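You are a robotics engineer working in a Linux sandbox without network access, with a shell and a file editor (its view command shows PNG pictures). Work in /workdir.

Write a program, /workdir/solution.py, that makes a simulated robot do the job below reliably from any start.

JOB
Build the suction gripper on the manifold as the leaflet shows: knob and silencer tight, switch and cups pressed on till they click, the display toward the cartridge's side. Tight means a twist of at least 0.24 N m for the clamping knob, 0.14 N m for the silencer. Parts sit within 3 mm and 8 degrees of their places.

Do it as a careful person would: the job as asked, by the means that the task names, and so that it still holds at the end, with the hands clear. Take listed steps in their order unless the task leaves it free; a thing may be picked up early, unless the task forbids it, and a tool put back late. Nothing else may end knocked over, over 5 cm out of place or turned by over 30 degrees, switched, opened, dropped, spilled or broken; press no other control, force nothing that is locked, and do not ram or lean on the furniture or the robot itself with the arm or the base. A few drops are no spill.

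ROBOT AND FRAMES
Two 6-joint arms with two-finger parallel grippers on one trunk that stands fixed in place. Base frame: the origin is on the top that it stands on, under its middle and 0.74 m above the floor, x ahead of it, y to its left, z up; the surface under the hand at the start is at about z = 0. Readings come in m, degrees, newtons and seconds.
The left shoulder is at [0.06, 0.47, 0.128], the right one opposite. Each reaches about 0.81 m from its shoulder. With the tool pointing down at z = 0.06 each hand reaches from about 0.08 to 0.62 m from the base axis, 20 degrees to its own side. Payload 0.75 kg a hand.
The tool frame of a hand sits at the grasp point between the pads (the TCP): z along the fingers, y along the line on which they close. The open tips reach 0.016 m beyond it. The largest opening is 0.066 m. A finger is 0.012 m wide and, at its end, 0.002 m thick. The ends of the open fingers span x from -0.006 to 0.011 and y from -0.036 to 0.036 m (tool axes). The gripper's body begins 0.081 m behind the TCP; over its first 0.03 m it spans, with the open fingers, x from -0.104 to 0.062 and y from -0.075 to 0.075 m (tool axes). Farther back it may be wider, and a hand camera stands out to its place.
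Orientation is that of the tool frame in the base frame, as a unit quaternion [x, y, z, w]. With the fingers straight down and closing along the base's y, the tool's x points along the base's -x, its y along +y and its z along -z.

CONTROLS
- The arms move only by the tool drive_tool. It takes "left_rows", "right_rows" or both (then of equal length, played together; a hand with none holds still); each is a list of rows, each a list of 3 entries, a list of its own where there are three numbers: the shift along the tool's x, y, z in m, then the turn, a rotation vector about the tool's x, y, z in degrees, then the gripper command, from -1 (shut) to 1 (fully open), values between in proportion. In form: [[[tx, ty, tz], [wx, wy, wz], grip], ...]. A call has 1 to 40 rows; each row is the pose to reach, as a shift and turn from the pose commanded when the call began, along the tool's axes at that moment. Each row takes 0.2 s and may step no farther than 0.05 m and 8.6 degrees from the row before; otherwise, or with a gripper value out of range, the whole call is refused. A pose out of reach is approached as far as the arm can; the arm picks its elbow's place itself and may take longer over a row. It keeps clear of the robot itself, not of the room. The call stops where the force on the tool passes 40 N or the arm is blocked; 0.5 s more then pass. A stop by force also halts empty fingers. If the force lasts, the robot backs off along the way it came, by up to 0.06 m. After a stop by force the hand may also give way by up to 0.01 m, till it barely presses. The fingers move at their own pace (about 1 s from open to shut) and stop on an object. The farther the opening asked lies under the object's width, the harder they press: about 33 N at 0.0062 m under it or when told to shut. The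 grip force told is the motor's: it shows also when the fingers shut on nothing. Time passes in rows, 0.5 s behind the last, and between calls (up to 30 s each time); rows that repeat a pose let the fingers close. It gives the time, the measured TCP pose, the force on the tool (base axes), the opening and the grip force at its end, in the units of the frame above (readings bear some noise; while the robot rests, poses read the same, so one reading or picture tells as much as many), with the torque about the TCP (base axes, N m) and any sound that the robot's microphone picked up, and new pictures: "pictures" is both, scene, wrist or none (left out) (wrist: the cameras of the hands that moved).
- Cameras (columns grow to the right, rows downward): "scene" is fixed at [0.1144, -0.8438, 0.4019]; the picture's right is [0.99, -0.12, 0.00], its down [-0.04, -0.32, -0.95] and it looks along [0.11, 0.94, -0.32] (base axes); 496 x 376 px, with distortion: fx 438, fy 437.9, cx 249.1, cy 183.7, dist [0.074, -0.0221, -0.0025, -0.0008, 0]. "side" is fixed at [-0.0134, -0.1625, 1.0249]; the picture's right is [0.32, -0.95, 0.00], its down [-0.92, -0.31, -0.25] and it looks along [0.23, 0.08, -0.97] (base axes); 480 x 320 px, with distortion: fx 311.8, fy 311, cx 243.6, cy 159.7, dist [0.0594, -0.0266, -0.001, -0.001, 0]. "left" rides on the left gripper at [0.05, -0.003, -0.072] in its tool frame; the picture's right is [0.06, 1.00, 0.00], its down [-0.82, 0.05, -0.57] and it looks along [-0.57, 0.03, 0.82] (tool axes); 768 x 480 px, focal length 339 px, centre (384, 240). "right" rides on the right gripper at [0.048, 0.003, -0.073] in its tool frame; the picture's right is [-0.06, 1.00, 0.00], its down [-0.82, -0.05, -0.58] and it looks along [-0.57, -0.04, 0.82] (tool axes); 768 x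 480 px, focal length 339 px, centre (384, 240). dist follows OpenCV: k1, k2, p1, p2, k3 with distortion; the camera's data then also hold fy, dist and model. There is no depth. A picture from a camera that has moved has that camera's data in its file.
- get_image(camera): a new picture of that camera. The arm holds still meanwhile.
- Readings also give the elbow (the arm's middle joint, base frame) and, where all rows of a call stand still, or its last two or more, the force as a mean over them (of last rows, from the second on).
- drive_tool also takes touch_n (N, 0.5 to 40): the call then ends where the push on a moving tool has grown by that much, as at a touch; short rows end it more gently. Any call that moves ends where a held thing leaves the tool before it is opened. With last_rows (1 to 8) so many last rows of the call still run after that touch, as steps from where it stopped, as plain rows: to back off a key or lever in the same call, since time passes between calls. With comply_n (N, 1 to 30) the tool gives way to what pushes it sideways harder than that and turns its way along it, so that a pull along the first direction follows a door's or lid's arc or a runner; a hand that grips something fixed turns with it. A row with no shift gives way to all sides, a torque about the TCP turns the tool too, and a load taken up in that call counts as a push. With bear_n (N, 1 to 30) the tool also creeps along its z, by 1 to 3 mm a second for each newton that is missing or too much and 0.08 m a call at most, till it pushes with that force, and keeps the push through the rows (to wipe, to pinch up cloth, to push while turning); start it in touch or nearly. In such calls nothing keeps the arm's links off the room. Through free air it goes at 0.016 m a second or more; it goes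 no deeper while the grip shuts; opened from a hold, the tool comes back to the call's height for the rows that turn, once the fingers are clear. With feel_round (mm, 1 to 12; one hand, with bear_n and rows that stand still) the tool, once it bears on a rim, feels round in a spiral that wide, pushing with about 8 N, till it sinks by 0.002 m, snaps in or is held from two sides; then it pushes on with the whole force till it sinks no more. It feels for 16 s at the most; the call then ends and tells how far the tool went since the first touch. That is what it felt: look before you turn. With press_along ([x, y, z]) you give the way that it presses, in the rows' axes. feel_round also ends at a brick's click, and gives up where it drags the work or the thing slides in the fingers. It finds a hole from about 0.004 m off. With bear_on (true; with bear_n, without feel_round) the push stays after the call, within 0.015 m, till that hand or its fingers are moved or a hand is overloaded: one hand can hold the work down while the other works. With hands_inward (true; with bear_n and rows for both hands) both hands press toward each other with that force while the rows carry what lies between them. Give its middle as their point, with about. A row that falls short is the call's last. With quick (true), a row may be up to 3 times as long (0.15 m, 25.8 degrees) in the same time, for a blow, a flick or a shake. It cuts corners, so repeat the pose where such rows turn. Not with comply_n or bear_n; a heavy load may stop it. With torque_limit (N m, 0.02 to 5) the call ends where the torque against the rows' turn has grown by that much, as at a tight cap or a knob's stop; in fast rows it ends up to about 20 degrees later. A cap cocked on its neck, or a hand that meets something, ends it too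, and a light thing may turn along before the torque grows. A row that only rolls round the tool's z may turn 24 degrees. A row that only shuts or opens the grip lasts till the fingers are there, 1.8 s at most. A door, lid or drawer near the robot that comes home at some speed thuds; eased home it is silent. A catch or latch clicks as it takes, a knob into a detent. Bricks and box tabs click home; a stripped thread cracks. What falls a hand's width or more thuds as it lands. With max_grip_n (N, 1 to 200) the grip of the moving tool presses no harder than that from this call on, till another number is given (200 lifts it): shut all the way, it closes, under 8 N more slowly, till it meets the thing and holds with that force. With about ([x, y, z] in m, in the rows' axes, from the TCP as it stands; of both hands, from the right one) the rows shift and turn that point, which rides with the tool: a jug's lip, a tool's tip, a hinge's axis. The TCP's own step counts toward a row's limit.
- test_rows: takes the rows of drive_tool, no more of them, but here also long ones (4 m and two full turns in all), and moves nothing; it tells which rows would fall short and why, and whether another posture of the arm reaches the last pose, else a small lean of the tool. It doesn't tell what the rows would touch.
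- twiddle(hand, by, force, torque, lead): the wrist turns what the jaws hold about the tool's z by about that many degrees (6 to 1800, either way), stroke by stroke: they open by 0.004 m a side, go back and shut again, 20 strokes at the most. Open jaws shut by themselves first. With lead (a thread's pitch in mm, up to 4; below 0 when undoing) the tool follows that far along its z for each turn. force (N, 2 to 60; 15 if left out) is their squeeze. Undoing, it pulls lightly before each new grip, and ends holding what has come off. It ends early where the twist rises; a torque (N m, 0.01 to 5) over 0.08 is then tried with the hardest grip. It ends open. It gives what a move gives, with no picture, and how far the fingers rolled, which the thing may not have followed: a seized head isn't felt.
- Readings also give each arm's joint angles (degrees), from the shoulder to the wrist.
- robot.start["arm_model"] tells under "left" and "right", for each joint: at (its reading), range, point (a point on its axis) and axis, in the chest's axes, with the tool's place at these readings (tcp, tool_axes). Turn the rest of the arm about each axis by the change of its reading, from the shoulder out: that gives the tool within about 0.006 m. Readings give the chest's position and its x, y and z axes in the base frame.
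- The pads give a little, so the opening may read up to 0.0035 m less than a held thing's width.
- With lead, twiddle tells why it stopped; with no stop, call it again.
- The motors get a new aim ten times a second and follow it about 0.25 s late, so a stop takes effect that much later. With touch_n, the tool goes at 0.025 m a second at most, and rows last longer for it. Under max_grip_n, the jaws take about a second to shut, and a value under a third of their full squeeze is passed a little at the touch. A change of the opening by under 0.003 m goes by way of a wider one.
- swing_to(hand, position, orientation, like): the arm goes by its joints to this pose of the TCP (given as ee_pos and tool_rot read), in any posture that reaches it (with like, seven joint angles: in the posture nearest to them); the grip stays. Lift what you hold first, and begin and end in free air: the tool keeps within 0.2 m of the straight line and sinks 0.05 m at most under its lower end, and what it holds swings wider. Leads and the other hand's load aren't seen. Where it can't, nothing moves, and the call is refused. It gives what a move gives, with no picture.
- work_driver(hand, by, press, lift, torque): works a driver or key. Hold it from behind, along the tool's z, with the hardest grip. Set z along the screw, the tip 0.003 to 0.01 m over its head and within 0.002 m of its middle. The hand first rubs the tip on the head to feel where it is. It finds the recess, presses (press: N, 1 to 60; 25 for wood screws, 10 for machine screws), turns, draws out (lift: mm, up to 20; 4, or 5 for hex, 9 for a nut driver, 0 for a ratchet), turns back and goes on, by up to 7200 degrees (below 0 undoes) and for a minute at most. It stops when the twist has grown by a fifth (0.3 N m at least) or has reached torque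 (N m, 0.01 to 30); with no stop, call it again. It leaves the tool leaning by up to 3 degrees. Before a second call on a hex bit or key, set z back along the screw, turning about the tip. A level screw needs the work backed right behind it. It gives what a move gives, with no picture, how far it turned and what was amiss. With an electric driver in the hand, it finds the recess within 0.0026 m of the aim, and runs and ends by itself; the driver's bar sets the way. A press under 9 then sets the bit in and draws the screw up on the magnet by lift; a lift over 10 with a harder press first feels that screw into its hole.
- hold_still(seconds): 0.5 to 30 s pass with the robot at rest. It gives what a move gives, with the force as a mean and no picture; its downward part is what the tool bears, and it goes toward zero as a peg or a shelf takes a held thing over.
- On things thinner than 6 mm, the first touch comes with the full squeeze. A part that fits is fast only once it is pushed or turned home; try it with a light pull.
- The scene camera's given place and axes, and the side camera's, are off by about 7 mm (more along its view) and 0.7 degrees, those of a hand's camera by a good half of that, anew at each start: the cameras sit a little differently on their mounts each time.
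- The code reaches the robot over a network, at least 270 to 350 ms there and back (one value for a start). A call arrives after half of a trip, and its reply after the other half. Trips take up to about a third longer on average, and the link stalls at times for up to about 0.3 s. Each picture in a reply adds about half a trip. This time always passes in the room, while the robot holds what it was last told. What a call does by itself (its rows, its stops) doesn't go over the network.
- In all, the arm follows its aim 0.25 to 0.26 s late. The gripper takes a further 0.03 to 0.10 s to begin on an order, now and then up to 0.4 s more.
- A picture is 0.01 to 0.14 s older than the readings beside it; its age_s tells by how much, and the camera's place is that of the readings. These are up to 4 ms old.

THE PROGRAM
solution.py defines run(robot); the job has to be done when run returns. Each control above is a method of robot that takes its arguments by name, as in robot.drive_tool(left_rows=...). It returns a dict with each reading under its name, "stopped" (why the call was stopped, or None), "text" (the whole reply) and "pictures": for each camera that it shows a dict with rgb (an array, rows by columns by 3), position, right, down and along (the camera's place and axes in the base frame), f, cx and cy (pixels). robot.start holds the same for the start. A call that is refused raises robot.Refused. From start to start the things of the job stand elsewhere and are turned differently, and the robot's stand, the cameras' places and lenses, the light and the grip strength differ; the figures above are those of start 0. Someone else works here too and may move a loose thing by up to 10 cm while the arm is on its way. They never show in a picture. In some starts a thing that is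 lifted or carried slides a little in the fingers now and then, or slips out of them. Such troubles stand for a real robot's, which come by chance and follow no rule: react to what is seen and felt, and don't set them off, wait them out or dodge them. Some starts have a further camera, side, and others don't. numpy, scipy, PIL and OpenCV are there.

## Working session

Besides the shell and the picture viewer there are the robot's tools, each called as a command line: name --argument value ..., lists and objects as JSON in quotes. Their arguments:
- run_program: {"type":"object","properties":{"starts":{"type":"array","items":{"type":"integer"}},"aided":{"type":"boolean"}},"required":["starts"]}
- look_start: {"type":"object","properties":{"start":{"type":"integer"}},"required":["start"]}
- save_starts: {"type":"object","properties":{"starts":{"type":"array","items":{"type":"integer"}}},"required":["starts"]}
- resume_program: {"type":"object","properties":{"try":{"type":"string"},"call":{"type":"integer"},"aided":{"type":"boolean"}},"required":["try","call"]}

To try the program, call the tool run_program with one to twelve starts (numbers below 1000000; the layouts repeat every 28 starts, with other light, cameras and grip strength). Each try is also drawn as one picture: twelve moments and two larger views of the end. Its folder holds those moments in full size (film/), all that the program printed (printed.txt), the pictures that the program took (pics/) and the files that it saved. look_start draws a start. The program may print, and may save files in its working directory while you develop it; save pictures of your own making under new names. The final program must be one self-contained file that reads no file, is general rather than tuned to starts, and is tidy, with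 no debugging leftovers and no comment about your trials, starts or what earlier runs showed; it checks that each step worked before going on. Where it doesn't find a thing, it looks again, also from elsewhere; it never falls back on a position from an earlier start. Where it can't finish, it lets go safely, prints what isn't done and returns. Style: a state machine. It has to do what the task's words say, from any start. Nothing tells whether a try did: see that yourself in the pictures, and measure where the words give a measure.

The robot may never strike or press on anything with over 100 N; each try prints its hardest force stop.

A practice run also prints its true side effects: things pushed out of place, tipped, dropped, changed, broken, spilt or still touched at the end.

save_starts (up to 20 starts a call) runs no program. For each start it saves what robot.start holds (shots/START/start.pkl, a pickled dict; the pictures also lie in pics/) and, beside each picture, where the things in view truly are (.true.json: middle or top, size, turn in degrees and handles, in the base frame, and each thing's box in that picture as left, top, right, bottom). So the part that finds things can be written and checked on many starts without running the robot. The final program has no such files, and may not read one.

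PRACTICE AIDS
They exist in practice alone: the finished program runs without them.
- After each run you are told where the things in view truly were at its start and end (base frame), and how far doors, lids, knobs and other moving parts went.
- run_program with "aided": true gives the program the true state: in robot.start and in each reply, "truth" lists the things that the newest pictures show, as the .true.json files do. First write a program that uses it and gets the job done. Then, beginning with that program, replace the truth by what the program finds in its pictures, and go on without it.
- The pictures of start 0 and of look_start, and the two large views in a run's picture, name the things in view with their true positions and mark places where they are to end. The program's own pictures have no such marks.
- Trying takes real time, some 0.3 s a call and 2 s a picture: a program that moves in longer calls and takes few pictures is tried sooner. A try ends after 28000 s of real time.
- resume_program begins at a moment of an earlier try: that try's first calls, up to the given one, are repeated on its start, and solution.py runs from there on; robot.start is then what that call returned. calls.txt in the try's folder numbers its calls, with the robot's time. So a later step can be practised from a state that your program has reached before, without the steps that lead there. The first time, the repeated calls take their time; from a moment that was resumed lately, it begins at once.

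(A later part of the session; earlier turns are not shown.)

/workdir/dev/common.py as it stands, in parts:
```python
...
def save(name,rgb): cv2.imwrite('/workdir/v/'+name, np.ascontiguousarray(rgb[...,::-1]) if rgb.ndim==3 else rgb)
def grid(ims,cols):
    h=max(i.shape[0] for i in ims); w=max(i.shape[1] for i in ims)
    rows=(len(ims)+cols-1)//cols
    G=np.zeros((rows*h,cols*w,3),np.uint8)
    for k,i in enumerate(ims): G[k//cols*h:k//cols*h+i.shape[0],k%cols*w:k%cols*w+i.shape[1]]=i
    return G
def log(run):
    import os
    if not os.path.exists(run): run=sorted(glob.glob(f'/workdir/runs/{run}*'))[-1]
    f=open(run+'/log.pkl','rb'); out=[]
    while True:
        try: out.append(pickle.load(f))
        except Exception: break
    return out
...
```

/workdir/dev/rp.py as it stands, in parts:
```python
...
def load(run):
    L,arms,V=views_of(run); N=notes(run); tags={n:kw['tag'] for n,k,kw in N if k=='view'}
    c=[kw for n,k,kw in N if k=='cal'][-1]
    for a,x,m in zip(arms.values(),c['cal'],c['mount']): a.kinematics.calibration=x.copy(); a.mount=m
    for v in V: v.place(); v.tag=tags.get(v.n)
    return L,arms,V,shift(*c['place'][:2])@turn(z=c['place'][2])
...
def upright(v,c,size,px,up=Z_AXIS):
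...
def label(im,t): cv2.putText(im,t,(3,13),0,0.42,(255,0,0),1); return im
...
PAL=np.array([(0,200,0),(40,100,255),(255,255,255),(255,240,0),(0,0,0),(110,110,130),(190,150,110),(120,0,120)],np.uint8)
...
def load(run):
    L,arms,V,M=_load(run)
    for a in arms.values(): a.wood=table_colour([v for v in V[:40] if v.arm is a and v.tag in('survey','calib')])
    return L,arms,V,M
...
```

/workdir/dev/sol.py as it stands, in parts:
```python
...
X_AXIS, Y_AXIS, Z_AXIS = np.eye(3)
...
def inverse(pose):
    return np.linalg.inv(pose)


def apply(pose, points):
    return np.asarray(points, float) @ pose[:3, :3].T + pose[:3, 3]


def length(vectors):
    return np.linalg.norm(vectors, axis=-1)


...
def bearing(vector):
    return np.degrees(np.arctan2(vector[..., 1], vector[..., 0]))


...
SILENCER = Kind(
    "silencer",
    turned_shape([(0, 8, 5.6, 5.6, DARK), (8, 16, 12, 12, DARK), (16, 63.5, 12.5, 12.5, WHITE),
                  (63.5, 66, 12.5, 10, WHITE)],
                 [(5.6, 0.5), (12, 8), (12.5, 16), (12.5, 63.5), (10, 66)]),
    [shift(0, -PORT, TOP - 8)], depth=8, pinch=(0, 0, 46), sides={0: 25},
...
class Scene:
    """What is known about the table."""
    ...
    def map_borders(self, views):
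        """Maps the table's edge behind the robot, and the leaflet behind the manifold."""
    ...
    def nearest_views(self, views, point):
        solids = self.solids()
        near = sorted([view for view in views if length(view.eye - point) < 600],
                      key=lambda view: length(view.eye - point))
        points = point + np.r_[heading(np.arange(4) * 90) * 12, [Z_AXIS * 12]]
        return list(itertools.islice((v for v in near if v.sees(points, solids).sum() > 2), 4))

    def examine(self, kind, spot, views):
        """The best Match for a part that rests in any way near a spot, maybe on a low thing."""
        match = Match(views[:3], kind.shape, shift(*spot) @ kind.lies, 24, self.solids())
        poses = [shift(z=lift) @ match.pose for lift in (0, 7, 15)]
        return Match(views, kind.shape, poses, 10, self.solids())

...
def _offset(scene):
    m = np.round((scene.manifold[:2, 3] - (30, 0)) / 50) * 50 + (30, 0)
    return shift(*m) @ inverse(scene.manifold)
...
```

```bash
cd /workdir && cat src/p8_job.py
```

```text
# ---------------------------------------------------------------- the state machine


class Job:
    """Each state is a method that does one step, checks it, and returns the next state."""

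    SURVEY = ((540, 50, -90), (460, 70, 45), (300, 70, -45), (180, 120, -45), (180, 80, 45),
              (160, 30, 0), (220, 20, -45), (420, 20, 45), (380, 10, 45), (380, -10, 90))
    ROUND_MANIFOLD = ((230, 0, 30), (200, -60, 10), (190, -120, 0), (210, -45, 35), (190, 0, 0),
                      (210, 45, 35), (190, 60, 5), (190, 120, 0))
    PATIENCE, TWIST_ALLOWANCE = 7, 0.14

    def __init__(self, robot):
        self.robot = robot
        self.arms = [Arm(robot, side) for side in MIRROR]
        self.scene = Scene(self.arms)
        self.planner = Planner(self.arms, self.scene)
        self.arm, self.move, self.lost, self.views = None, None, None, []
        self.surveys = self.setbacks = self.moves = 0

    def run(self, state=None):
        state = state or self.survey
        while state:
            checkpoint(self, state)  #dbg
            try:
                state = state()
            except (Setback, self.robot.Refused) as setback:
                print(f"Setback: {setback}.")
                say('SETBACK', setback)  #dbg
                self.setbacks += 1
                state = self.recover if self.setbacks < self.PATIENCE + 5 else None
        for kind, number in self.scene.open_seats():
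            print(f"Not done: {kind.name} {number + 1} of {len(kind.seats)} is not mounted.")

    # -- looking round

    def use(self, arm):
        """Makes an arm the working one, and parks the other on its own side."""
        if self.arm is not arm:
            other = self.arms[1 - self.arms.index(arm)]
            other.travel(self.overhead(other, 300, 0))
            self.arm = arm

    def overhead(self, arm, radius, azimuth, yaw=0):
        kinematics = arm.kinematics
        x, y, _ = kinematics.shoulder + heading(kinematics.sign * azimuth) * radius
        return kinematics.within_reach(tool_pose((x, y, 230), kinematics.sign * (azimuth + yaw)))

    def look_at(self, target, viewpoints):
        """Yields pictures of a target, clear of the fingers, from the viewpoints in reach."""
        kinematics = self.arm.kinematics
        azimuth = bearing(target - kinematics.shoulder)
        terrain, hand = Terrain(self.scene, self.scene.solids()), np.concatenate(hand_points(OPEN))
        for distance, yaw, pitch in viewpoints:
            pose = (tool_pose(target, azimuth + yaw, pitch) @ turn(y=-22) @ shift(z=-distance)
                    @ turn(y=22) @ shift(-48, 0, 73))
            for lean in range(0, 60, 2):
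                leaned = turned_about(pose, target, -lean * heading(azimuth + 90))
                leaned[2, 3] = max(leaned[2, 3], 150)
                if (kinematics.margin(leaned) > 1 and leaned[2, 2] < -0.7
                        and terrain.crowding(leaned[None], hand) == 0):
                    self.arm.travel(leaned)
                    yield self.arm.look()
                    break

    def survey(self):
        """Both hands take pictures of the whole table, from other angles at each new try."""
        self.views = []
        for arm in self.arms:
            self.use(arm)
            arm.gap = OPEN
            for radius, azimuth, yaw in self.SURVEY:
                arm.travel(self.overhead(arm, radius, azimuth, wrap(yaw + 80 * self.surveys, 240)))
                self.views.append(arm.look())
                note('view', tag='survey')  #dbg
        self.surveys += 1
        return self.search if self.arm.wood is not None else self.calibrate

    def calibrate(self):
        scene, calibration = self.scene, self.scene.calibration
        for arm in self.arms:
            fits = {view: fit_fingers(view) for view in self.views if view.arm is arm}
            calibration.add_fingers(*max(fits.items(), key=lambda item: item[1].quality))
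        calibration.solve()
        for view in self.views:
            view.place()
            if fit := spot_manifold(view):
                calibration.add_manifold(view, fit)
        say('spotted', [s[0].side for s in calibration.sightings])  #dbg
        if not calibration.sightings:
            return self.survey if self.surveys < 3 else self.finish
        calibration.solve()
        for arm in reversed(self.arms):
            self.use(arm)
            for view in self.look_at(apply(scene.manifold, Z_AXIS * TOP), self.ROUND_MANIFOLD):
                note('view', tag='calib')  #dbg
                self.views.append(view)
                fit = fit_manifold(view, scene.manifold, reaches=(14, 10, 6, 4, 3, 2.5))
                if fit.quality > 0.62 or (fit := spot_manifold(view)):
                    calibration.add_manifold(view, fit)
                    calibration.solve()
        say('calibrated', [s[0].side[0] for s in calibration.sightings], calibration.place, np.array([length(m) for m, _ in calibration.equations()]).round(1))  #dbg
        note('cal', place=calibration.place, cal=[a.kinematics.calibration for a in self.arms], mount=[a.mount for a in self.arms])  #dbg
        for view in self.views:
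            view.place()
        for arm in self.arms:
            arm.wood = table_colour([view for view in self.views if view.arm is arm])
        scene.map_borders(self.views)
        return self.search

    def search(self):
        self.scene.search(self.views)
        self.scene.map_clutter(self.views)
        TRUE_COMPARE(self.scene)  #dbg
        if not self.scene.missing():
            self.surveys = 0
        return self.choose

    def look_near(self):
        """Looks for a lost thing round the place where it last was."""
        place, self.lost = self.lost.middle * (1, 1, 0), None
        views = self.look_at(place, [(300, yaw, 0) for yaw in (-130, -45, 45, 130)])
        self.scene.search(list(views))
        TRUE_COMPARE(self.scene)  #dbg
        return self.choose

    def inspect(self):
        """Looks at the switch from the side until it is clear where its display is."""
        switch, views = self.scene.loose(SWITCH)[0], []
        self.use(min(self.arms, key=lambda arm: length(arm.kinematics.shoulder - switch.middle)))
        for view in self.look_at(switch.middle, [(230, yaw, 25) for yaw in (0, 70, 140, -70, -140)]):
            views.append(view)
            if self.scene.sight(switch, [view], 12):
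                self.scene.find_display(switch, views)
                if switch.side_known and len(views) > 1:
                    break
        if not switch.side_known:
            self.forget(switch, "did not show its display")
        return self.choose

    def choose(self):
        """Plans the next move, in the order of the leaflet."""
        scene, planner, self.move = self.scene, self.planner, None
        if not scene.open_seats():
            return self.review
        kind, number = scene.open_seats()[0]
        if self.setbacks < self.PATIENCE and scene.missing():
            if self.surveys < (2 if scene.loose(kind) else 4):
                return self.survey
        if self.setbacks >= self.PATIENCE or self.moves > 70 or not scene.loose(kind):
            return self.finish
        if not all(thing.side_known for thing in scene.loose(kind)):
            return self.inspect
        blockers = (thing for thing in scene.loose() if thing.kind is not kind
                    and not scene.mounted(CROSS, 0) and planner.in_the_way(thing))
        if blocker := next(blockers, None):
            self.move = planner.next_move(blocker, 0, may_mount=False)
        else:
            moves = [planner.next_move(thing, number) for thing in scene.loose(kind)]
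            self.move = min(moves, key=lambda move: (not move.is_begun, move.cost))
        self.moves += 1
        say('PLAN', self.move.thing.kind.name, self.move.arm.side, 'seat', self.move.seat, 'cost', self.move.cost, np.array(self.move.info), 'from', self.move.thing.middle, 'to', self.move.goal[:3, 3])  #dbg
        return self.reach

    # -- picking and carrying

    def sighted(self, reach):
        """Looks at the thing that is to be picked; forgets it if it is no longer there."""
        if not self.scene.sight(self.move.thing, [self.arm.look()], reach):
            self.forget(self.move.thing, "is not where it was")

    def reach(self):
        move, arm, thing = self.move, self.move.arm, self.move.thing
        self.use(arm)
        arm.gap = OPEN
        arm.travel(shift(z=25) @ move.grasp_pose @ shift(z=-55))
        self.sighted(16)
        top = apply(thing.pose, move.kind.shape.corners)[:, 2].max()
        above = shift(z=top + 22 - move.grasp_pose[2, 3])
        arm.gap = move.width + Stance.PLAY
        arm.glide(above @ move.grasp_pose)
        self.sighted(8)
        arm.steer(move.pinch, apply(above @ move.grasp_pose, move.pinch), (2, 2, 4))
        return self.grasp

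    def grasp(self):
        move, arm, thing = self.move, self.arm, self.move.thing
        arm.glide(shift(z=3) @ move.grasp_pose, 10)
        self.sighted(5)
        arm.steer(move.pinch, apply(move.grasp_pose, move.pinch), (0.9, 0.9, 1.3))
        move.origin = thing.pose @ move.spin
        move.held = inverse(arm.pose) @ move.origin
        axis = move.held[:3, 2]
        move.held = turned_about(move.held, move.pinch, rotation_between(axis, axis * (1, 0, 1)))
        move.held[1, 3] -= move.pinch[1]
        arm.heard = ""
        arm.grip(0, max_grip_n=200)
        say('gripped', arm.opening, move.width)  #dbg
        if not -4.5 < arm.opening - move.width < 1:
            raise Setback(f"the fingers did not close well on the {move.kind.name}")
        move.holding = True
        if move.is_begun:
            self.aim()
            return self.tighten if move.kind.torque else self.insert
        self.find_held(arm.look())
        return self.carry

    def find_held(self, view):
        """Sees how the part sits in the fingers, in which it may have slid."""
        move, shape = self.move, self.move.kind.shape
        if view.opening < move.width / 2:
            raise Setback(f"the {move.kind.name} slipped out of the fingers")
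        frame, pose = view.tool @ shift(*move.pinch), view.tool @ move.held
        fit = Fit([view], shape, pose, frame, (1.5, 0.7, 1, 0.6, 0.6, 1.5), (), (8, 5, 3, 2))
        poses = [frame @ shift(z=slide) @ turn(y=tilt) @ inverse(frame) @ pose
                 for tilt in (0, -7, 7, -14, 14) for slide in (0, -3, 3, 6, 10)]
        match = Match([view], shape, poses, 6, normal=unit(view.eye - frame[:3, 3]))
        slid = Fit([view], shape, match.pose, frame, (2, 1, 3, 1, 4, 1.5), (), (8, 5, 3, 2))
        say('held', fit.quality, fit.count, fit.twist, 'slid', match.merit, slid.quality, to_twist(inverse(frame) @ slid.pose @ inverse(pose) @ frame), 'open', view.opening)  #dbg
        note('view', tag='held', things=[(move.kind.name, fit.pose), (move.kind.name, slid.pose)], prior=pose)  #dbg
        if slid.quality > fit.quality + 0.15:
            fit = slid
        if fit.quality > 0.4:
            move.held = inverse(view.tool) @ fit.pose
        move.thing.pose = view.tool @ move.held
        TRUE_REPORT(self.scene, move.thing)  #dbg

    def carry(self):
        move, arm = self.move, self.arm
        arm.glide(shift(z=25) @ arm.pose, 10)
        arm.travel(move.tool_at(move.depth + 25))
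        return self.set_down if move.seat is None else self.align

    def set_down(self):
        move, arm = self.move, self.arm
        self.find_held(arm.look())
        arm.glide(move.tool_at(5), 8)
        arm.steer(move.foot, move.goal[:3, 3] - Z_AXIS * 0.7, (5, 5, 0.9), tries=3)
        move.thing.pose = shift(*(apply(arm.pose, move.foot) - move.goal[:3, 3])[:2]) @ move.goal
        return self.release

    # -- mounting

    def aim(self):
        """Sees the held part and its seat in one picture."""
        move, scene, kind = self.move, self.scene, self.move.kind
        view = self.arm.look()
        self.find_held(view)
        shape, pose, seat = MANIFOLD, scene.manifold, kind.seats[move.seat]
        cross = kind in (KNOB, PLUNGER, CUP) and scene.mounted(CROSS, 0)
        if cross:
            shape, pose, seat = CROSS.shape, cross.pose, inverse(CROSS.seats[0]) @ seat
        fit = Fit([view], shape, pose, shift(*apply(pose @ seat, Z_AXIS * kind.depth)),
                  (2, 2, 1, 0.4, 0.4, 1), scene.solids(cross or MANIFOLD), (8, 5, 3, 2))
        say('base', fit.quality, fit.count, fit.twist)  #dbg
        note('view', tag='base', things=[('cross plate' if cross else 'manifold', fit.pose)])  #dbg
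        seat = (fit.pose if fit.quality > 0.4 else pose) @ seat
        spin = bearing((inverse(seat) @ move.goal)[:3, 0])
        move.goal = seat @ turn(z=spin if kind.is_round else 90 * round(spin / 90))

    def align(self):
        move, arm = self.move, self.arm
        way = abs(move.goal[:3, 2])
        self.aim()
        arm.glide(move.tool_at(move.depth + 8), 6)
        arm.steer(move.foot, apply(move.goal, Z_AXIS * (move.depth + 7)), 1.2 + 1.5 * way)
        self.aim()
        target = apply(move.goal, Z_AXIS * (move.depth + 3.5))
        miss = arm.steer(move.foot, target, 0.5 + 1.2 * way, tries=20)
        self.report('aligned')  #dbg
        if length(miss * (1 - way)) > 2:
            raise Setback(f"the {move.kind.name} did not come in line with its seat")
        return self.insert

    def report(self, text):  #dbg
        say(text, to_twist(inverse(self.move.goal) @ self.arm.pose @ self.move.held), 'F', self.arm.force, 'open', self.arm.opening)  #dbg

    def height(self):
        """How far the held part is from its seat, along its way in."""
        return apply(inverse(self.move.goal) @ self.arm.pose, self.move.foot)[2]

    def push(self, distance, force, rows=3):
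        """Sends the held part on toward its seat, and adds a force to that."""
        arm, foot, way = self.arm, self.move.foot, -self.move.goal[:3, 2]
        change = arm.step_for(way * distance, foot) + arm.strain_for(way * force, foot)
        arm.ramp(change, rows)
        self.report('pushed %.1f %.1f' % (distance, force))  #dbg

    def wiggle(self, force):
        """Pushes the part's foot round to all sides, so that it slips off a rim."""
        move, arm = self.move, self.arm
        ways = heading(np.arange(10) * 45.0) @ move.goal[:3, :3].T
        strains = [arm.strain_for(way * force, move.foot) for way in ways]
        arm.drive([*(arm.command + strains), arm.command])
        self.report('wiggled')  #dbg

    def insert(self):
        move, kind = self.move, self.move.kind
        self.push(max(0, self.height() - move.depth + 6), 2, 3)
        if kind.torque:
            self.wiggle(2.5)
            return self.screw
        for force in (2.5, 4, 5.5):
            if self.height() > move.depth - 3.5 and "snap" not in self.arm.heard:
                self.wiggle(force)
        if self.height() > move.depth - 2 and not kind.clicks:
            raise Setback(f"the {kind.name} did not find its way in")
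        return self.slide if kind is CARTRIDGE else self.press

    def slide(self):
        """Slides the cartridge along its bore, shaking it free where it jams."""
        move, arm, jams = self.move, self.arm, 0
        while (before := self.height()) > 4:
            target = move.tool_at(max(0, before - 12))
            change = arm.kinematics.readings_for(target) - arm.kinematics.readings_for(arm.pose)
            arm.ramp(change * (0.5 if jams else 1), 3)
            self.report('slid')  #dbg
            if self.height() > before - 2:
                self.wiggle(5)
            jams = jams + 1 if self.height() > before - 2 else 0
            if jams > 3:
                raise Setback("the cartridge jammed in its bore")
        return self.press

    def press(self):
        """Presses the part home, harder step by step, and checks how deep it sits."""
        arm, kind = self.arm, self.move.kind
        if kind is not CARTRIDGE:
            self.push(kind.depth - 6, 0, 2)
        relaxed = arm.command
        for _ in range(round(kind.force / 5)):
            self.push(0, 5, 2)
            if "snap" in arm.heard:
                break
            if kind.clicks or self.height() > 3:
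                self.wiggle(3)
        arm.ramp(relaxed - arm.command, 3)
        self.report('eased')  #dbg
        if "snap" not in arm.heard if kind.clicks else self.height() > 4:
            raise Setback(f"the {kind.name} did not go home")
        return self.release

    def screw(self):
        """Turns the part by one stroke, a short one if the wrist's axis is not the screw's."""
        move, arm = self.move, self.arm
        move.strokes += 1
        if move.strokes > 30:
            raise Setback(f"the {move.kind.name} did not get tight")
        in_line = angle_between(-arm.pose[:3, 2], move.way) < 4 and abs(move.pinch[0]) < 3
        stroke = 280 if in_line else 100 if move.strokes > 1 else 45
        arm.relax(-1.5 * move.way)
        snug = arm.roll(min(stroke, 140 - arm.rolled), 8, torque_limit=0.12)
        self.regrip(-105 if snug else -140)
        return self.tighten if snug else self.screw

    def regrip(self, roll):
        """Lets go of a part on its thread, rolls the wrist back and takes it on its axis."""
        move, arm, kind = self.move, self.arm, self.move.kind
        arm.grip(move.width + Stance.PLAY)
        arm.roll(roll - arm.rolled, 23)
        move.held, target = inverse(kind.grasps[kind.pitches == 0][0]), kind.pinch + Z_AXIS * 2
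        if move.strokes == 1:
            upright = turn(*rotation_between(-arm.pose[:3, 2], move.way)) @ arm.pose
            arm.glide(shift(*apply(move.goal, target) - apply(upright, move.pinch)) @ upright)
        arm.steer(move.pinch, apply(move.goal, target), (0.9, 0.9, 2.2))
        arm.grip(0)
        say('  regrip', arm.opening, angle_between(-arm.pose[:3, 2], move.way))  #dbg
        if arm.opening < move.width - 6:
            raise Setback(f"the {kind.name} has left its thread")

    def tighten(self):
        """Turns on in small steps till the wrist shows the twist, with an allowance for friction."""
        arm, twists = self.arm, [0.0]
        self.move.strokes += 1
        arm.relax()
        _S['log'].truth and (arm.look(), say('YAW', [t['yaw'] for t in true_things(self.move.kind.name)]))  #dbg
        for _ in range(14):
            arm.roll(2.5, 3)
            twists.append(arm.twist)
            if np.mean(twists[-2:]) > self.move.kind.torque + self.TWIST_ALLOWANCE:
                say('TIGHT', self.move.kind.name, np.array(twists), self.move.strokes)  #dbg
                return self.release
        return self.screw

    def release(self):
        move, arm, thing = self.move, self.arm, self.move.thing
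        if move.seat is not None:
            seat = self.scene.seat(move.kind, move.seat)
            thing.seat, thing.pose = move.seat, shift(*move.goal[:3, 3] - seat[:3, 3]) @ seat
        move.holding = False
        arm.grip(move.width + Stance.PLAY)
        self.report('let go')  #dbg
        arm.glide(shift(z=65) @ arm.pose)
        return self.check

    def check(self):
        """Looks whether the part has stayed where it was put, in doubt from more sides."""
        thing = self.move.thing
        self.arm.grip(OPEN)
        if thing.seat is None:
            self.sighted(12)
        else:
            if not self.scene.seat_shows(thing, self.arm.look()):
                self.verify([thing])
            self.setbacks = 0
        TRUE_REPORT(self.scene, thing)  #dbg
        return self.choose

    def verify(self, things):
        """Looks at the build from several sides, and forgets a part that is not in its seat."""
        top, verdicts = apply(self.scene.manifold, Z_AXIS * 80), []
        for view in self.look_at(top, [(260, yaw, 30) for yaw in (-50, 0, 50)]):
            verdicts.append([self.scene.seat_shows(thing, view) for thing in things])
        for thing, verdict in zip(things, zip(*verdicts)):
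            if False in verdict and True not in verdict:
                self.forget(thing, "is not in its seat")

    # -- setbacks and the end

    def forget(self, thing, reason):
        self.scene.things.remove(thing)
        self.lost = thing
        raise Setback(f"the {thing.kind.name} {reason}")

    def recover(self):
        """Backs a held part out to try again or put it back; else lifts the empty hand clear."""
        move, arm = self.move, self.arm
        if move and move.holding and arm.opening > 4 and not move.strokes and move.tries < 4:
            move.tries += 1
            if length(apply(arm.pose, move.foot) - move.goal[:3, 3]) < move.depth + 20:
                arm.glide(shift(*move.way * (move.depth + 15 - self.height())) @ arm.pose, 8)
            if move.tries > 1:
                move.goal, move.seat = move.origin, None
            return self.carry
        if move and move.holding:
            move.thing.pose, move.holding, self.lost = arm.pose @ move.held, False, move.thing
            self.scene.things.remove(move.thing)
        arm.grip(max(arm.opening, move.width + Stance.PLAY if move else OPEN))
        arm.travel(shift(z=max(0, CLEAR - arm.pose[2, 3])) @ arm.pose)
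        arm.gap = OPEN
        return self.look_near if self.lost else self.choose

    def review(self):
        self.verify(self.scene.things)
        return self.finish

    def finish(self):
        self.arm.travel(self.overhead(self.arm, 300, 0))


def run(robot):
    Job(robot).run()
```

```bash
cd /workdir && cat dev/harness.py dev/build.py dev/rp.py dev/rep.py dev/ins.py dev/ed.py dev/t28.py
```

```text
import pickle as _pk, time as _time, traceback as _tb
np.set_printoptions(precision=2, suppress=True, linewidth=220)
_S = {'log': None, 'notes': None, 'txt': None, 't': 0, 't0': _time.time()}
class _Log:
    def __init__(s, robot):
        s._r = robot; s.start = robot.start; s.Refused = robot.Refused; s._f = open('log.pkl', 'wb'); s._n = -1; s.truth = robot.start.get('truth')
        s._put('start', {}, robot.start)
    def _put(s, name, kw, r):
        q = dict(r); s._n += 1; _S['t'] = r.get('time', _S['t']); s.truth = r.get('truth') or s.truth
        q['pictures'] = {c: {**{k: v for k, v in p.items() if k != 'rgb'}, 'png': cv2.imencode('.png', p['rgb'])[1]} for c, p in (r.get('pictures') or {}).items()}
        _pk.dump((s._n, name, kw, q), s._f); s._f.flush()
        ex = [l for l in r['text'].split('\n') if not re.match(r'(time|left_|right_|chest|left joints|right joints|taken|every row|stops so far)', l)]
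        if ex: say('   >>', name, ' | '.join(ex)[:330])
    def __getattr__(s, name):
        fn = getattr(s._r, name)
        def call(**kw):
            try: r = fn(**kw)
            except s.Refused as e: say('REFUSED', name, e); raise
            s._put(name, kw, r); return r
        return call
def say(*a):
    if _S['txt']: print('[%d %.0fs]' % (_S['log']._n if _S['log'] else 0, _S['t']), *[round(float(x), 2) if isinstance(x, (float, np.floating)) else x for x in a], file=_S['txt'], flush=True)
def note(kind, **kw):
    if _S['notes']: _pk.dump((_S['log']._n, kind, kw), _S['notes']); _S['notes'].flush()
def true_things(word): return [t for t in (_S['log'].truth or []) if word in t['name'] and 'holder' not in t['name']] if _S['log'] else []
def _wrap(fn):
    def run(robot):
        _S['txt'] = open('dbg.txt', 'w'); _S['notes'] = open('notes.pkl', 'wb'); _S['log'] = _Log(robot); _S['t0'] = _time.time()
        try: fn(_S['log'])
        except Exception: say(_tb.format_exc()[-900:]); print(_tb.format_exc()[-200:])
        say('real', _time.time() - _S['t0'], 'cpu', _time.process_time())
    return run
import io as _io, zlib as _zl
class _P(_pk.Pickler):
    def persistent_id(s, o):
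        if isinstance(o, Kind): return ('k', KINDS.index(o))
        if isinstance(o, (_Log, View)): return ('robot', 0)
        if isinstance(o, type) and o in (Job, Arm, Kinematics, Scene, Planner, Calibration, Thing, Move, Shape, Piece): return ('g', o.__name__)
class _U(_pk.Unpickler):
    def persistent_load(s, p): return KINDS[p[1]] if p[0] == 'k' else globals()[p[1]] if p[0] == 'g' else _S['log']
def checkpoint(job, state):
    say('STATE', state.__name__, job.move and job.move.kind.name)
    b = _io.BytesIO(); _P(b).dump(job); note('state', name=state.__name__, job=_zl.compress(b.getvalue(), 1))
def thaw(blob): return _U(_io.BytesIO(_zl.decompress(blob))).load()
def _offset(scene):
    m = np.round((scene.manifold[:2, 3] - (30, 0)) / 50) * 50 + (30, 0)
    return shift(*m) @ inverse(scene.manifold)
def TRUE_COMPARE(scene):
    say('THINGS', ' '.join('%s(%.0f,%.0f,%.0f|%.0f)' % (t.kind.name[:3], *apply(_offset(scene), t.middle), angle_between(t.pose[:3, 2], Z_AXIS)) for t in scene.loose()), 'missing', [k.name for k in scene.missing()])
def TRUE_REPORT(scene, thing):
    T = true_things(thing.kind.name)
    if not T: return
    pose = _offset(scene) @ (scene.seat(thing.kind, thing.seat) if thing.seat is not None else thing.pose); mid = apply(pose, thing.kind.shape.middle)
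    t = min(T, key=lambda t: length(np.array(t['centre']) * 1000 - mid))
    say('TRUTH' if thing.seat is not None else '  truth', thing.kind.name, (np.array(t['centre']) * 1000 - mid).round(1), 'yaw', t['yaw'], 'tilt', t.get('tilt', 0), 'mine', angle_between(pose[:3, 2], Z_AXIS))
import sys,glob,re
def source(final=False,extra=None):
    parts=[open(f).read().strip('\n') for f in sorted(glob.glob('/workdir/src/p*.py'))]
    s='\n\n\n'.join(parts)+'\n'
    if final: return ''.join(l for l in s.splitlines(True) if not l.rstrip().endswith('#dbg'))
    s+='\n\n'+open('/workdir/dev/harness.py').read()
    if extra: s+='\n\n'+open(extra).read()
    return s+'\n\nif "run" in globals(): run = _wrap(run)\n'
if __name__=='__main__':
    a=sys.argv[1] if len(sys.argv)>1 else None
    if a=='resume':   # build.py resume RUN CALL [exp.py]
        import pickle,base64
        f=open(sorted(glob.glob(f'/workdir/runs/{sys.argv[2]}'))[-1]+'/notes.pkl','rb'); N=[]
        while True:
            try: N.append(pickle.load(f))
            except Exception: break
        st=[kw for n,k,kw in N if k=='state' and n==int(sys.argv[3])][0]
        body=open(sys.argv[4]).read() if len(sys.argv)>4 else f"def go(job): job.run(job.{st['name']})"
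        open('/tmp/resume.py','w').write(f"import base64\n{body}\ndef run(robot):\n    go(thaw(base64.b64decode({base64.b64encode(st['job'])!r})))\n"); a='/tmp/resume.py'; print(st['name'])
    s=source(a=='final',None if a=='final' else a); compile(s,'solution.py','exec'); open('/workdir/solution.py','w').write(s); open('/workdir/dev/sol.py','w').write(source()); print(len(s.splitlines()),'lines')
"""offline replay helpers"""
from common import *
import sol as S
from sol import *
class FakeRobot:
    def __init__(s,st): s.start=st
def views_of(run):
    L=log(run); st=L[0][3]; arms={s:Arm(FakeRobot(st),s) for s in MIRROR}; V=[]
    for n,name,kw,r in L[1:]:
        if 'left_ee_pos' in r:
            for a in arms.values(): a.read(r)
        for c,p in r['pictures'].items():
            if c in arms:
                rgb(p); v=View(arms[c],p); v.n=n; V.append(v)
    return L,arms,V
def notes(run):
    import os
    if not os.path.exists(run): run=sorted(glob.glob(f'/workdir/runs/{run}*'))[-1]
    f=open(run+'/notes.pkl','rb'); out=[]
    while True:
        try: out.append(pickle.load(f))
        except Exception: break
    return out
def load(run):
    L,arms,V=views_of(run); N=notes(run); tags={n:kw['tag'] for n,k,kw in N if k=='view'}
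    c=[kw for n,k,kw in N if k=='cal'][-1]
    for a,x,m in zip(arms.values(),c['cal'],c['mount']): a.kinematics.calibration=x.copy(); a.mount=m
    for v in V: v.place(); v.tag=tags.get(v.n)
    return L,arms,V,shift(*c['place'][:2])@turn(z=c['place'][2])
def things(L,word,n=0):
    for i in list(range(n,-1,-1)):
        if L[i][3].get('truth'): return [t for t in L[i][3]['truth'] if word in t['name'] and ('holder' in word or 'holder' not in t['name'])]
def upright(v,c,size,px,up=Z_AXIS):
    "virtual camera looking at c with 'up' up; size in mm at c"
    d=unit(c-v.eye); r=unit(np.cross(d,up)); u=np.cross(r,d); g=(np.arange(px)-(px-1)/2)*size/px
    P=c+r*g[None,:,None]-u*g[:,None,None]
    im=v.sample(v.rgb,P,cv2.INTER_CUBIC)
    def proj(X):
        ray=X-v.eye; q=v.eye+ray*(length(c-v.eye)/(ray@d))[...,None]-c
        return np.stack([q@r,-q@u],-1)*px/size+(px-1)/2
    return im,proj
def dots(im,P,col=(255,0,0)):
    for p in P.reshape(-1,2):
        x,y=int(round(p[0])),int(round(p[1]))
        if 0<=x<im.shape[1] and 0<=y<im.shape[0]: im[y,x]=col
def label(im,t): cv2.putText(im,t,(3,13),0,0.42,(255,0,0),1); return im
def sheet(run,ns,size=None,px=380,cols=4,name='a.png'):
    "pictures of calls ns with the noted fits drawn in"
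    L,arms,V,M=load(run); N=notes(run); ims=[]; SH={k.name:k.shape for k in KINDS}; SH['manifold']=MANIFOLD
    for v in V:
        if v.n not in ns: continue
        T=[t for n,k,kw in N if n==v.n and k=='view' for t in kw.get('things',[])]
        x0,y0,w,h=size or (0,0,768,480); z=px/w; im=cv2.resize(v.rgb[y0:y0+h,x0:x0+w],None,fx=z,fy=z,interpolation=cv2.INTER_CUBIC if z>1 else cv2.INTER_AREA)
        for (nm,pose),col in zip(T,[(255,0,0),(0,255,255)]*20):
            e=SH[nm].edges_from(apply(inverse(pose),v.eye)); P=apply(pose,e[:,:3]); P=(v.project(P[v.sees(P)])-(x0,y0)+.5)*z-.5
            for d in ((0,0),(1,0),(0,1),(1,1)): dots(im,P+d-.5,col)
        ims.append(label(im,str(v.n)))
    if name: save(name,grid(ims,cols))
    return ims
PAL=np.array([(0,200,0),(40,100,255),(255,255,255),(255,240,0),(0,0,0),(110,110,130),(190,150,110),(120,0,120)],np.uint8)
_load=load
import functools
@functools.lru_cache(2)
def load(run):
    L,arms,V,M=_load(run)
    for a in arms.values(): a.wood=table_colour([v for v in V[:40] if v.arm is a and v.tag in('survey','calib')])
    return L,arms,V,M
def colours(run,ns,size=None,px=380):
    x0,y0,w,h=size or (0,0,768,480)
    return [cv2.resize(PAL[v.colours][y0:y0+h,x0:x0+w],None,fx=px/w,fy=px/w,interpolation=cv2.INTER_AREA) for v in load(run)[2] if v.n in ns]
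def job_at(run,n):
    st=[kw for m,k,kw in notes(run) if k=='state' and m<=n][-1]; return thaw(st['job'])
import sys,glob,re
for d in sorted(glob.glob(f'/workdir/runs/{sys.argv[1]}*'),key=lambda d:int(d.split('start')[1])):
    try: T=open(d+'/dbg.txt').read().splitlines()
    except Exception: print(d,'no dbg'); continue
    ok=[l for l in T if 'TRUTH' in l]
    print(d.split('/')[-1],'layout',int(d.split('start')[1])%28,'mounted',len(ok),'moves',sum('PLAN' in l for l in T),'surveys',sum('STATE survey' in l for l in T),T[-1][:60])
    st=''
    for i,l in enumerate(T):
        if 'STATE' in l: st=' '.join(l.split()[3:5])
        if 'SETBACK' in l: print('   ',l.replace('SETBACK ','')[:90],'<'+st+'>',re.sub(r'.*hand\): ','',T[i-1])[:60] if '>>' in T[i-1] else '')
        elif 'TIGHT' in l and len(sys.argv)>2: print('   ',l[:130])
        elif re.search('Error|crack|thud|REFUSED',l) or ('>>' in l and 'stopped in' in l and 'torque grew' not in l and 'SETBACK' not in T[i+1]): print('   !',st,l[:60],'..',l[-70:])
        elif 'TRUTH' in l:
            v=list(map(float,l.split('[')[2].split(']')[0].split()))
            if max(map(abs,v))>1.5 or ('switch' in l and abs(float(l.split('yaw')[1].split()[0])+90)>3): print('   ?',l[:90])
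import sys,glob,re,numpy as np
kind=sys.argv[2]
for d in sorted(glob.glob(f'/workdir/runs/{sys.argv[1]}*')):
    k='';o=None
    for l in open(d+'/dbg.txt'):
        if 'STATE' in l: k=l.split()[4] if len(l.split())>4 else ''
        if k!=kind: continue
        m=re.match(r'\[(\d+) \d+s\] (aligned|pushed|wiggled|slid|eased|let go|centred)[^\[]*\[([^\]]*)\]',l)
        if m:
            v=np.array(m[3].split(),float)
            if m[2]=='aligned':
                if o: print(o)
                o=d.split('start')[1]+':'+m[1]
            o=(o or '')+' %s%.1f/%.1f'%(m[2][0],np.hypot(*v[:2]),v[2])
        elif 'snap' in l and o: o+=' SNAP'
        elif 'SETBACK' in l and o: o+=' FAIL'
    if o: print(o)
def sub(f,a,b,n=1):
    f='/workdir/src/'+f if '/' not in f else f
    s=open(f).read(); assert a in s,(f,a); open(f,'w').write(s.replace(a,b) if n==0 else s.replace(a,b,n))
def between(f,a,b,new):
    "replace from the start of a up to the start of b (None: end of file)"
    f='/workdir/src/'+f if '/' not in f else f
    s=open(f).read(); i=s.index(a); j=len(s) if b is None else s.index(b,i+1); open(f,'w').write(s[:i]+new+s[j:])
from rp import *
import sys
ims=[]
for run in sys.argv[1:]:
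    L,arms,V,M=load(run); V=[v for v in V if v.tag in('survey','calib')][:36]
    sc=Scene(list(arms.values())); sc.calibration.place=np.r_[M[:2,3],bearing(M[:3,0])]; sc.map_borders(V)
    acc=np.zeros((450,650,3)); tot=np.zeros((450,650))
    for v in V:
        w=v.sample(np.uint8(v.clear),TABLE,cv2.INTER_NEAREST)*(300/length(TABLE-v.eye))**6; acc+=v.sample(v.rgb,TABLE)*w[...,None]; tot+=w
    row=[(acc/(tot[...,None]+1e-9)).astype(np.uint8)]
    for c,lev,size in ((WHITE,18,14),(DARK,10,11)):
        s=sc.shares(V,lev,[c]); im=np.dstack([np.uint8(s*255)]*3); im[...,2]|=np.uint8(~(sc.in_reach&(sc.leaflet<10)))*90
        s=np.subtract(*[cv2.GaussianBlur(s,(0,0),q) for q in (size/4,size)])
        for i,cell in enumerate(peaks(s*sc.in_reach*(sc.leaflet<10),.04,9)[:14]): cv2.circle(im,tuple(map(int,cell[::-1])),9,(255,0,0) if i<10 else (0,255,0),2)
        row.append(im)
    ims+=[cv2.resize(i[::-1,::-1],None,fx=.75,fy=.75,interpolation=cv2.INTER_AREA) for i in row]
save('a.png',grid(ims,3))
```

```bash
cd /workdir/dev && grep -E "find|THINGS" ../runs/015_start66/dbg.txt | cut -c1-260 | head -40; grep -E "find|THINGS" ../runs/015_start63/dbg.txt | cut -c1-260 | head -40; time python3 t28.py 015_start66 015_start63
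```

```text
[82 184s]   find cup 0.99 [ 387.71 -162.     12.65]
[82 184s]   find cup 0.97 [ 197.2  -133.2    12.65]
[82 184s]   find cup 0.96 [ 318.   -412.29   12.65]
[82 184s]   find cup 0.94 [189.23 -50.76  19.65]
[82 184s]   find cross plate 0.6 [313.77 181.55   5.65]
[82 184s]   find switch 0.77 [254.29  72.4   13.8 ]
[82 184s]   find switch 0.4 [ 681.71 -364.93   36.4 ]
[82 184s]   find silencer 0.29 [ 688.68 -220.77   48.  ]
[82 184s]   find silencer 0.26 [ 681.49 -358.06   48.  ]
[82 184s]   find switch 0.21 [ 689.8 -284.4   36.4]
[82 184s]   find silencer 0.2 [258.84  79.6   12.5 ]
[82 184s]   find cartridge 0.76 [235.94 272.    10.27]
[82 184s]   find plunger 0.72 [335.29 -96.    24.5 ]
[82 184s]   find cartridge 0.71 [236.   271.48  10.27]
[82 184s]   find plunger 0.61 [299.43  43.29  24.5 ]
[82 184s]   find plunger 0.58 [137.36 -44.42  24.5 ]
[82 184s]   find plunger 0.5 [ 317.03 -265.03   24.5 ]
[82 184s]   find plunger 0.34 [251.43 274.88  15.02]
[82 184s]   find plunger 0.3 [250.29 275.43   8.02]
[82 184s]   find knob 0.85 [ 132.94 -210.77   14.  ]
[82 184s] THINGS cup(387,-163,13|0) cup(199,-133,13|0) cup(316,-411,15|0) cup(189,-50,14|0) cro(316,180,7|0) swi(256,71,14|90) car(239,273,10|87) plu(336,-96,26|0) plu(300,43,25|0) plu(140,-45,25|0) plu(316,-265,26|0) kno(132,-210,14|0) missing ['silencer']
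[125 317s]   find silencer 0.41 [ 715.99 -446.32   48.  ]
[125 317s]   find silencer 0.37 [712.26 426.26  48.  ]
[125 317s]   find silencer 0.27 [684.89 534.83  48.  ]
[125 317s] THINGS cup(387,-163,13|0) cup(199,-133,13|0) cup(316,-411,15|0) cup(189,-50,14|0) cro(316,180,7|0) swi(256,71,14|90) car(239,273,10|87) plu(336,-96,26|0) plu(300,43,25|0) plu(140,-45,25|0) plu(316,-265,26|0) kno(132,-210,14|0) missing ['silencer']
[268 590s]   find knob 0.86 [  48.29 -179.16   14.  ]
[268 590s] THINGS cup(387,-163,13|0) cup(199,-133,13|0) cup(316,-411,15|0) cup(122,-139,14|0) swi(256,71,14|90) plu(168,41,22|0) plu(300,43,25|0) plu(223,340,24|0) plu(316,-265,26|0) kno(49,-178,16|0) missing ['silencer']
[389 865s] THINGS cup(387,-163,13|0) cup(199,-133,13|0) cup(316,-411,15|0) cup(122,-139,14|0) swi(256,71,14|90) plu(168,41,22|0) plu(300,43,25|0) plu(223,340,24|0) plu(316,-265,26|0) missing ['silencer']
[433 964s]   find silencer 0.33 [464.63 141.46  27.5 ]
[433 964s] THINGS cup(387,-163,13|0) cup(199,-133,13|0) cup(316,-411,15|0) cup(122,-139,14|0) swi(256,71,14|90) plu(168,41,22|0) plu(300,43,25|0) plu(223,340,24|0) plu(316,-265,26|0) missing ['silencer']
[82 181s]   find cup 0.94 [ 414.   -158.61   12.65]
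[82 181s]   find cup 0.93 [ 124.99 -263.71   12.65]
[82 181s]   find cup 0.92 [ 158.   -154.99   12.65]
[82 181s]   find cup 0.89 [  -0.89 -221.11   12.65]
[82 181s]   find cross plate 0.4 [370.   257.32   5.65]
[82 181s]   find switch 0.83 [298.57 399.95  21.4 ]
[82 181s]   find switch 0.4 [734.36 475.21  36.4 ]
[82 181s]   find switch 0.38 [ 747.88 -522.02   36.4 ]
[82 181s]   find silencer 0.36 [295.45 395.35  33.  ]
[82 181s]   find switch 0.36 [ 747.86 -522.5    36.4 ]
[82 181s]   find silencer 0.36 [721.16 474.29  48.  ]
[82 181s]   find switch 0.34 [741.01 475.14  28.4 ]
[82 181s]   find silencer 0.34 [719.59 474.16  48.  ]
[82 181s]   find switch 0.33 [530.53 124.86  36.4 ]
[82 181s]   find silencer 0.28 [ 729.72 -519.43   48.  ]
[82 181s]   find silencer 0.25 [ 734.25 -516.56   40.  ]
[82 181s]   find silencer 0.24 [524.55 120.2   48.  ]
[82 181s]   find switch 0.22 [740.03 372.03  36.4 ]
[82 181s]   find cartridge 0.87 [ 94.57 111.14  10.27]
[82 181s]   find plunger 0.7 [386.98 -85.71  24.5 ]
[82 181s]   find plunger 0.68 [392.71 -30.    24.5 ]
[82 181s]   find plunger 0.57 [353.43 -92.52  24.5 ]
[82 181s]   find plunger 0.56 [259.57  -1.71  24.5 ]
[82 181s]   find plunger 0.41 [ 82.35 101.93  15.02]
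[82 181s]   find knob 0.83 [ 97.54 190.17  14.  ]
[82 181s]   find knob 0.23 [245.57 -52.    29.  ]
[82 181s] THINGS cup(418,-161,13|0) cup(129,-264,13|0) cup(162,-156,13|0) cup(3,-221,14|0) cro(378,253,7|1) swi(305,397,23|0) car(100,110,10|86) plu(393,-87,25|0) plu(398,-32,24|0) plu(357,-94,25|0) plu(265,-3,25|0) kno(104,189,15|0) missing ['silencer']
[125 309s]   find silencer 0.64 [249.34 -51.51  33.  ]
[125 309s] THINGS cup(418,-161,13|0) cup(129,-264,13|0) cup(162,-156,13|0) cup(3,-221,14|0) cro(378,253,7|1) swi(305,397,23|0) car(100,110,10|86) plu(393,-87,25|0) plu(398,-32,24|0) plu(357,-94,25|0) plu(265,-3,25|0) kno(104,189,15|0) sil(255,-52,34|0) missing
real	0m17.354s
user	0m14.895s
sys	0m3.233s
```

View /workdir/v/a.png

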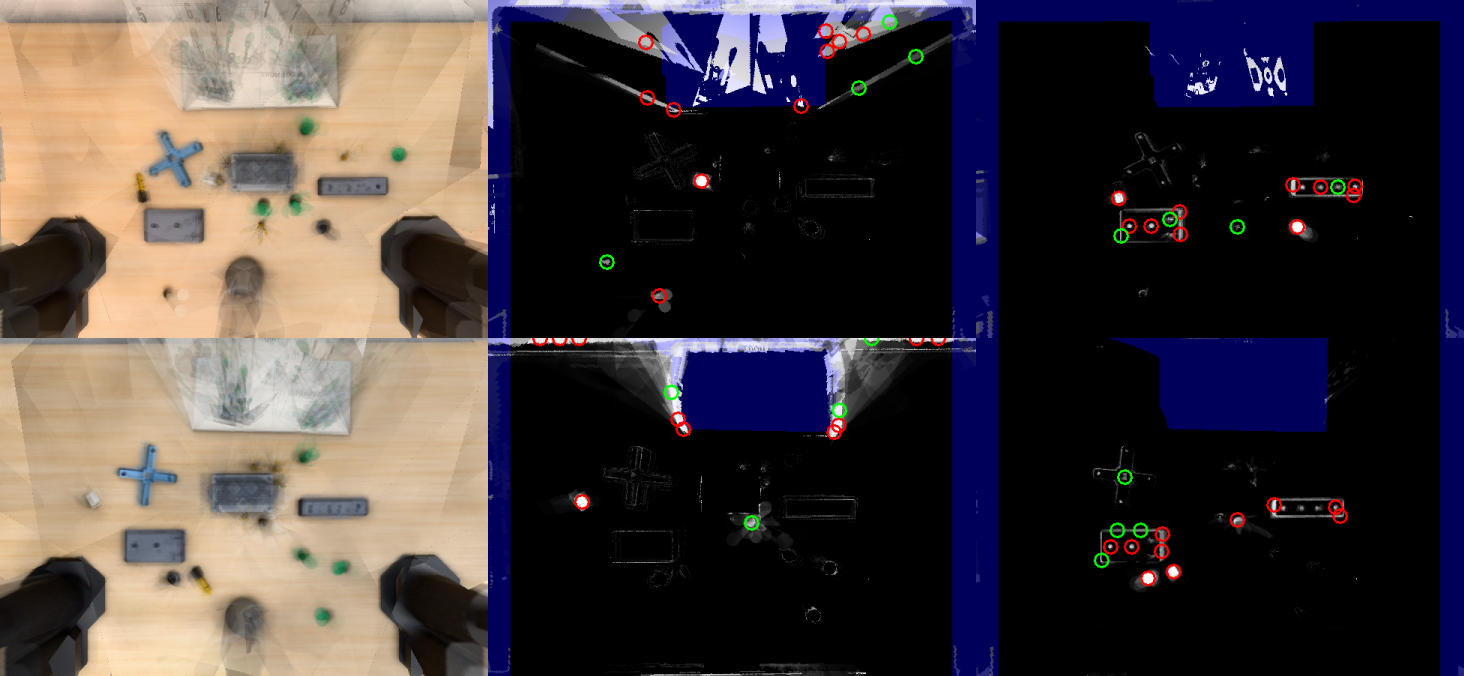

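```bash
cd /workdir/dev && cat > t30.py <<'EOF'
from rp import *
import sys
run=sys.argv[1]; spot=np.array([float(sys.argv[2]),float(sys.argv[3]),0])
L,arms,V,M=load(run); V=[v for v in V if v.tag in('survey','calib')]
sc=Scene(list(arms.values())); sc.calibration.place=np.r_[M[:2,3],bearing(M[:3,0])]; sc.map_borders(V[:36])
ims=[]
for VV in (V[:36],V[36:56],V[56:76]):
    near=sc.nearest_views(VV,spot+Z_AXIS*15)
    print([ (v.n,v.arm.side,round(length(v.eye-spot))) for v in near])
    if near:
        m=sc.examine(SILENCER,spot,near); print(m.merit,apply(m.pose,SILENCER.shape.middle))
        for v in near:
            m=sc.examine(SILENCER,spot,[v]); print('  ',v.n,m.merit,apply(m.pose,SILENCER.shape.middle))
    for v in near:
        im,proj=upright(v,spot+Z_AXIS*30,140,180); ims.append(label(im,str(v.n)))
        keep=v.rgb; v.rgb=PAL[v.colours]; ims.append(upright(v,spot+Z_AXIS*30,140,180)[0]); v.rgb=keep
save('a.png',grid(ims,8))
EOF
python3 t30.py 015_start66 -43 205
```

```text
[(14, 'left', 345), (16, 'left', 364), (32, 'right', 497), (62, 'right', 535)]
-0.06195474144278779 [-48.14 203.29  33.  ]
   14 0.5110055616896774 [-46.43 201.57  33.  ]
   16 0.020463024706338394 [-48.14 202.15  33.  ]
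   32 -0.0674603241881786 [-48.14 205.    33.  ]
   62 -0.25956780129088936 [-74.77 228.06  48.  ]
[(90, 'left', 332), (88, 'left', 370), (95, 'left', 455), (110, 'right', 568)]
-0.11847420904200048 [-47.13 204.3   33.  ]
   90 0.35206734340183216 [-46.43 203.29  33.  ]
   88 -0.019442357779806865 [-49.3  202.73  33.  ]
   95 -0.6170928975614853 [-67.93 205.59  12.5 ]
   110 -0.23809972352165157 [-46.68 206.84  33.  ]
[(350, 'left', 394), (360, 'left', 509)]
-0.14261682575736834 [-48.61 202.04  33.  ]
   350 -0.06114504282711116 [-48.14 203.29  33.  ]
   360 -0.20019903616222742 [-49.91 199.86  33.  ]
```

View /workdir/v/a.png

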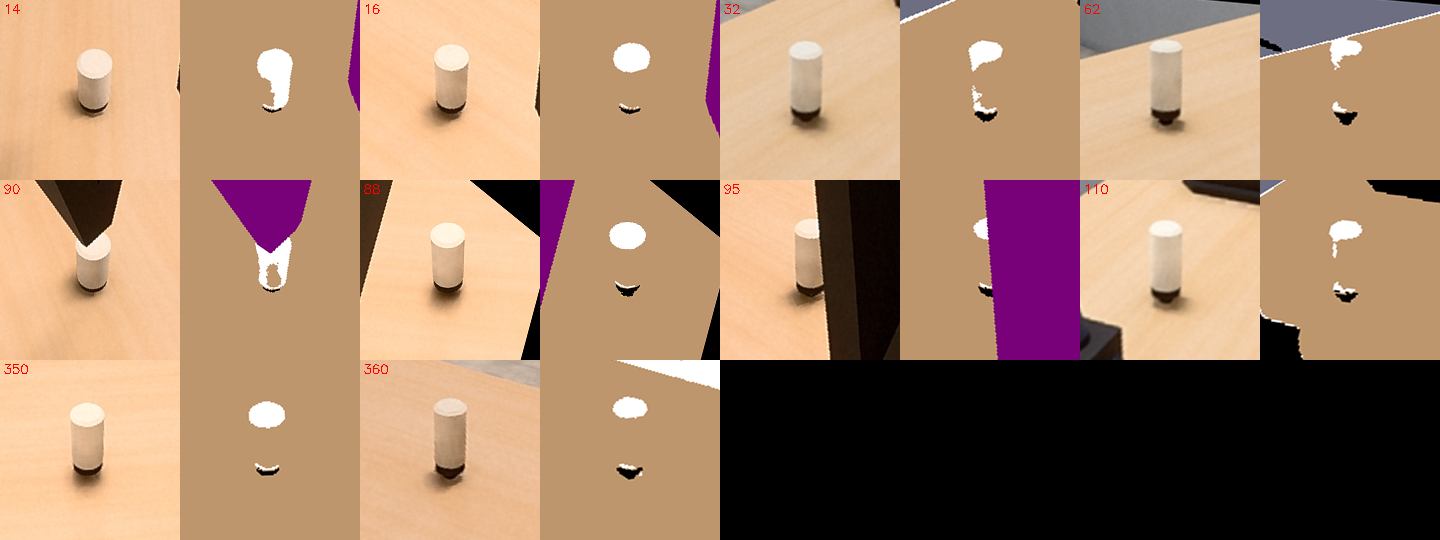

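```bash
cd /workdir/dev && cat > t31.py <<'EOF'
from rp import *
import sys,pickle
out=[]
for s in range(56,68):
    run=f'015_start{s}'
    L,arms,V,M=load(run); V=[v for v in V if v.tag in('survey','calib')][:36]
    sc=Scene(list(arms.values())); sc.calibration.place=np.r_[M[:2,3],bearing(M[:3,0])]
    for a in arms.values(): a.robot=None
    T={t['name']:t for n,_,_,r in L[:83] for t in (r.get('truth') or [])}
    pickle.dump((arms,V,sc,T),open(f'/tmp/v{s}.pkl','wb'))
    load.cache_clear()
EOF
time python3 t31.py; ls -la /tmp/v56.pkl; cat > t32.py <<'EOF'
from rp import *
import pickle
ims=[]
for s in range(56,68):
    arms,V,sc,T=pickle.load(open(f'/tmp/v{s}.pkl','rb'))
    t=[t for n,t in T.items() if 'silencer' in n][0]; c=apply(inverse(S._offset(sc)),np.array(t['centre'])*1000)
    near=sc.nearest_views(V,c)
    for v in near[:2]:
        im,proj=upright(v,c,140,150); ims.append(label(im,f'{s} {v.n}'))
        ratio = (cv2.GaussianBlur(v.smooth, (0, 0), 0.6) + np.float32(12)) / (v.arm.wood + 12)
        red, green, blue = cv2.split(np.log(ratio)); f=blue-red-0.22*green
        keep=v.rgb; v.rgb=np.array([(0,0,128),(0,0,255),(0,0,0),(70,70,70),(0,160,0),(255,255,0),(255,128,0),(255,0,0),(255,255,255)],np.uint8)[np.digitize(f,[-.06,-.03,0,.03,.06,.09,.12,.15])]; ims.append(upright(v,c,140,150)[0]); v.rgb=keep
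save('a.png',grid(ims,8))
EOF
python3 t32.py
```

```text
-rw-r--r-- 1 agent agent 99002319 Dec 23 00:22 /tmp/v56.pkl
real	0m36.854s
user	0m34.870s
sys	0m3.239s
```

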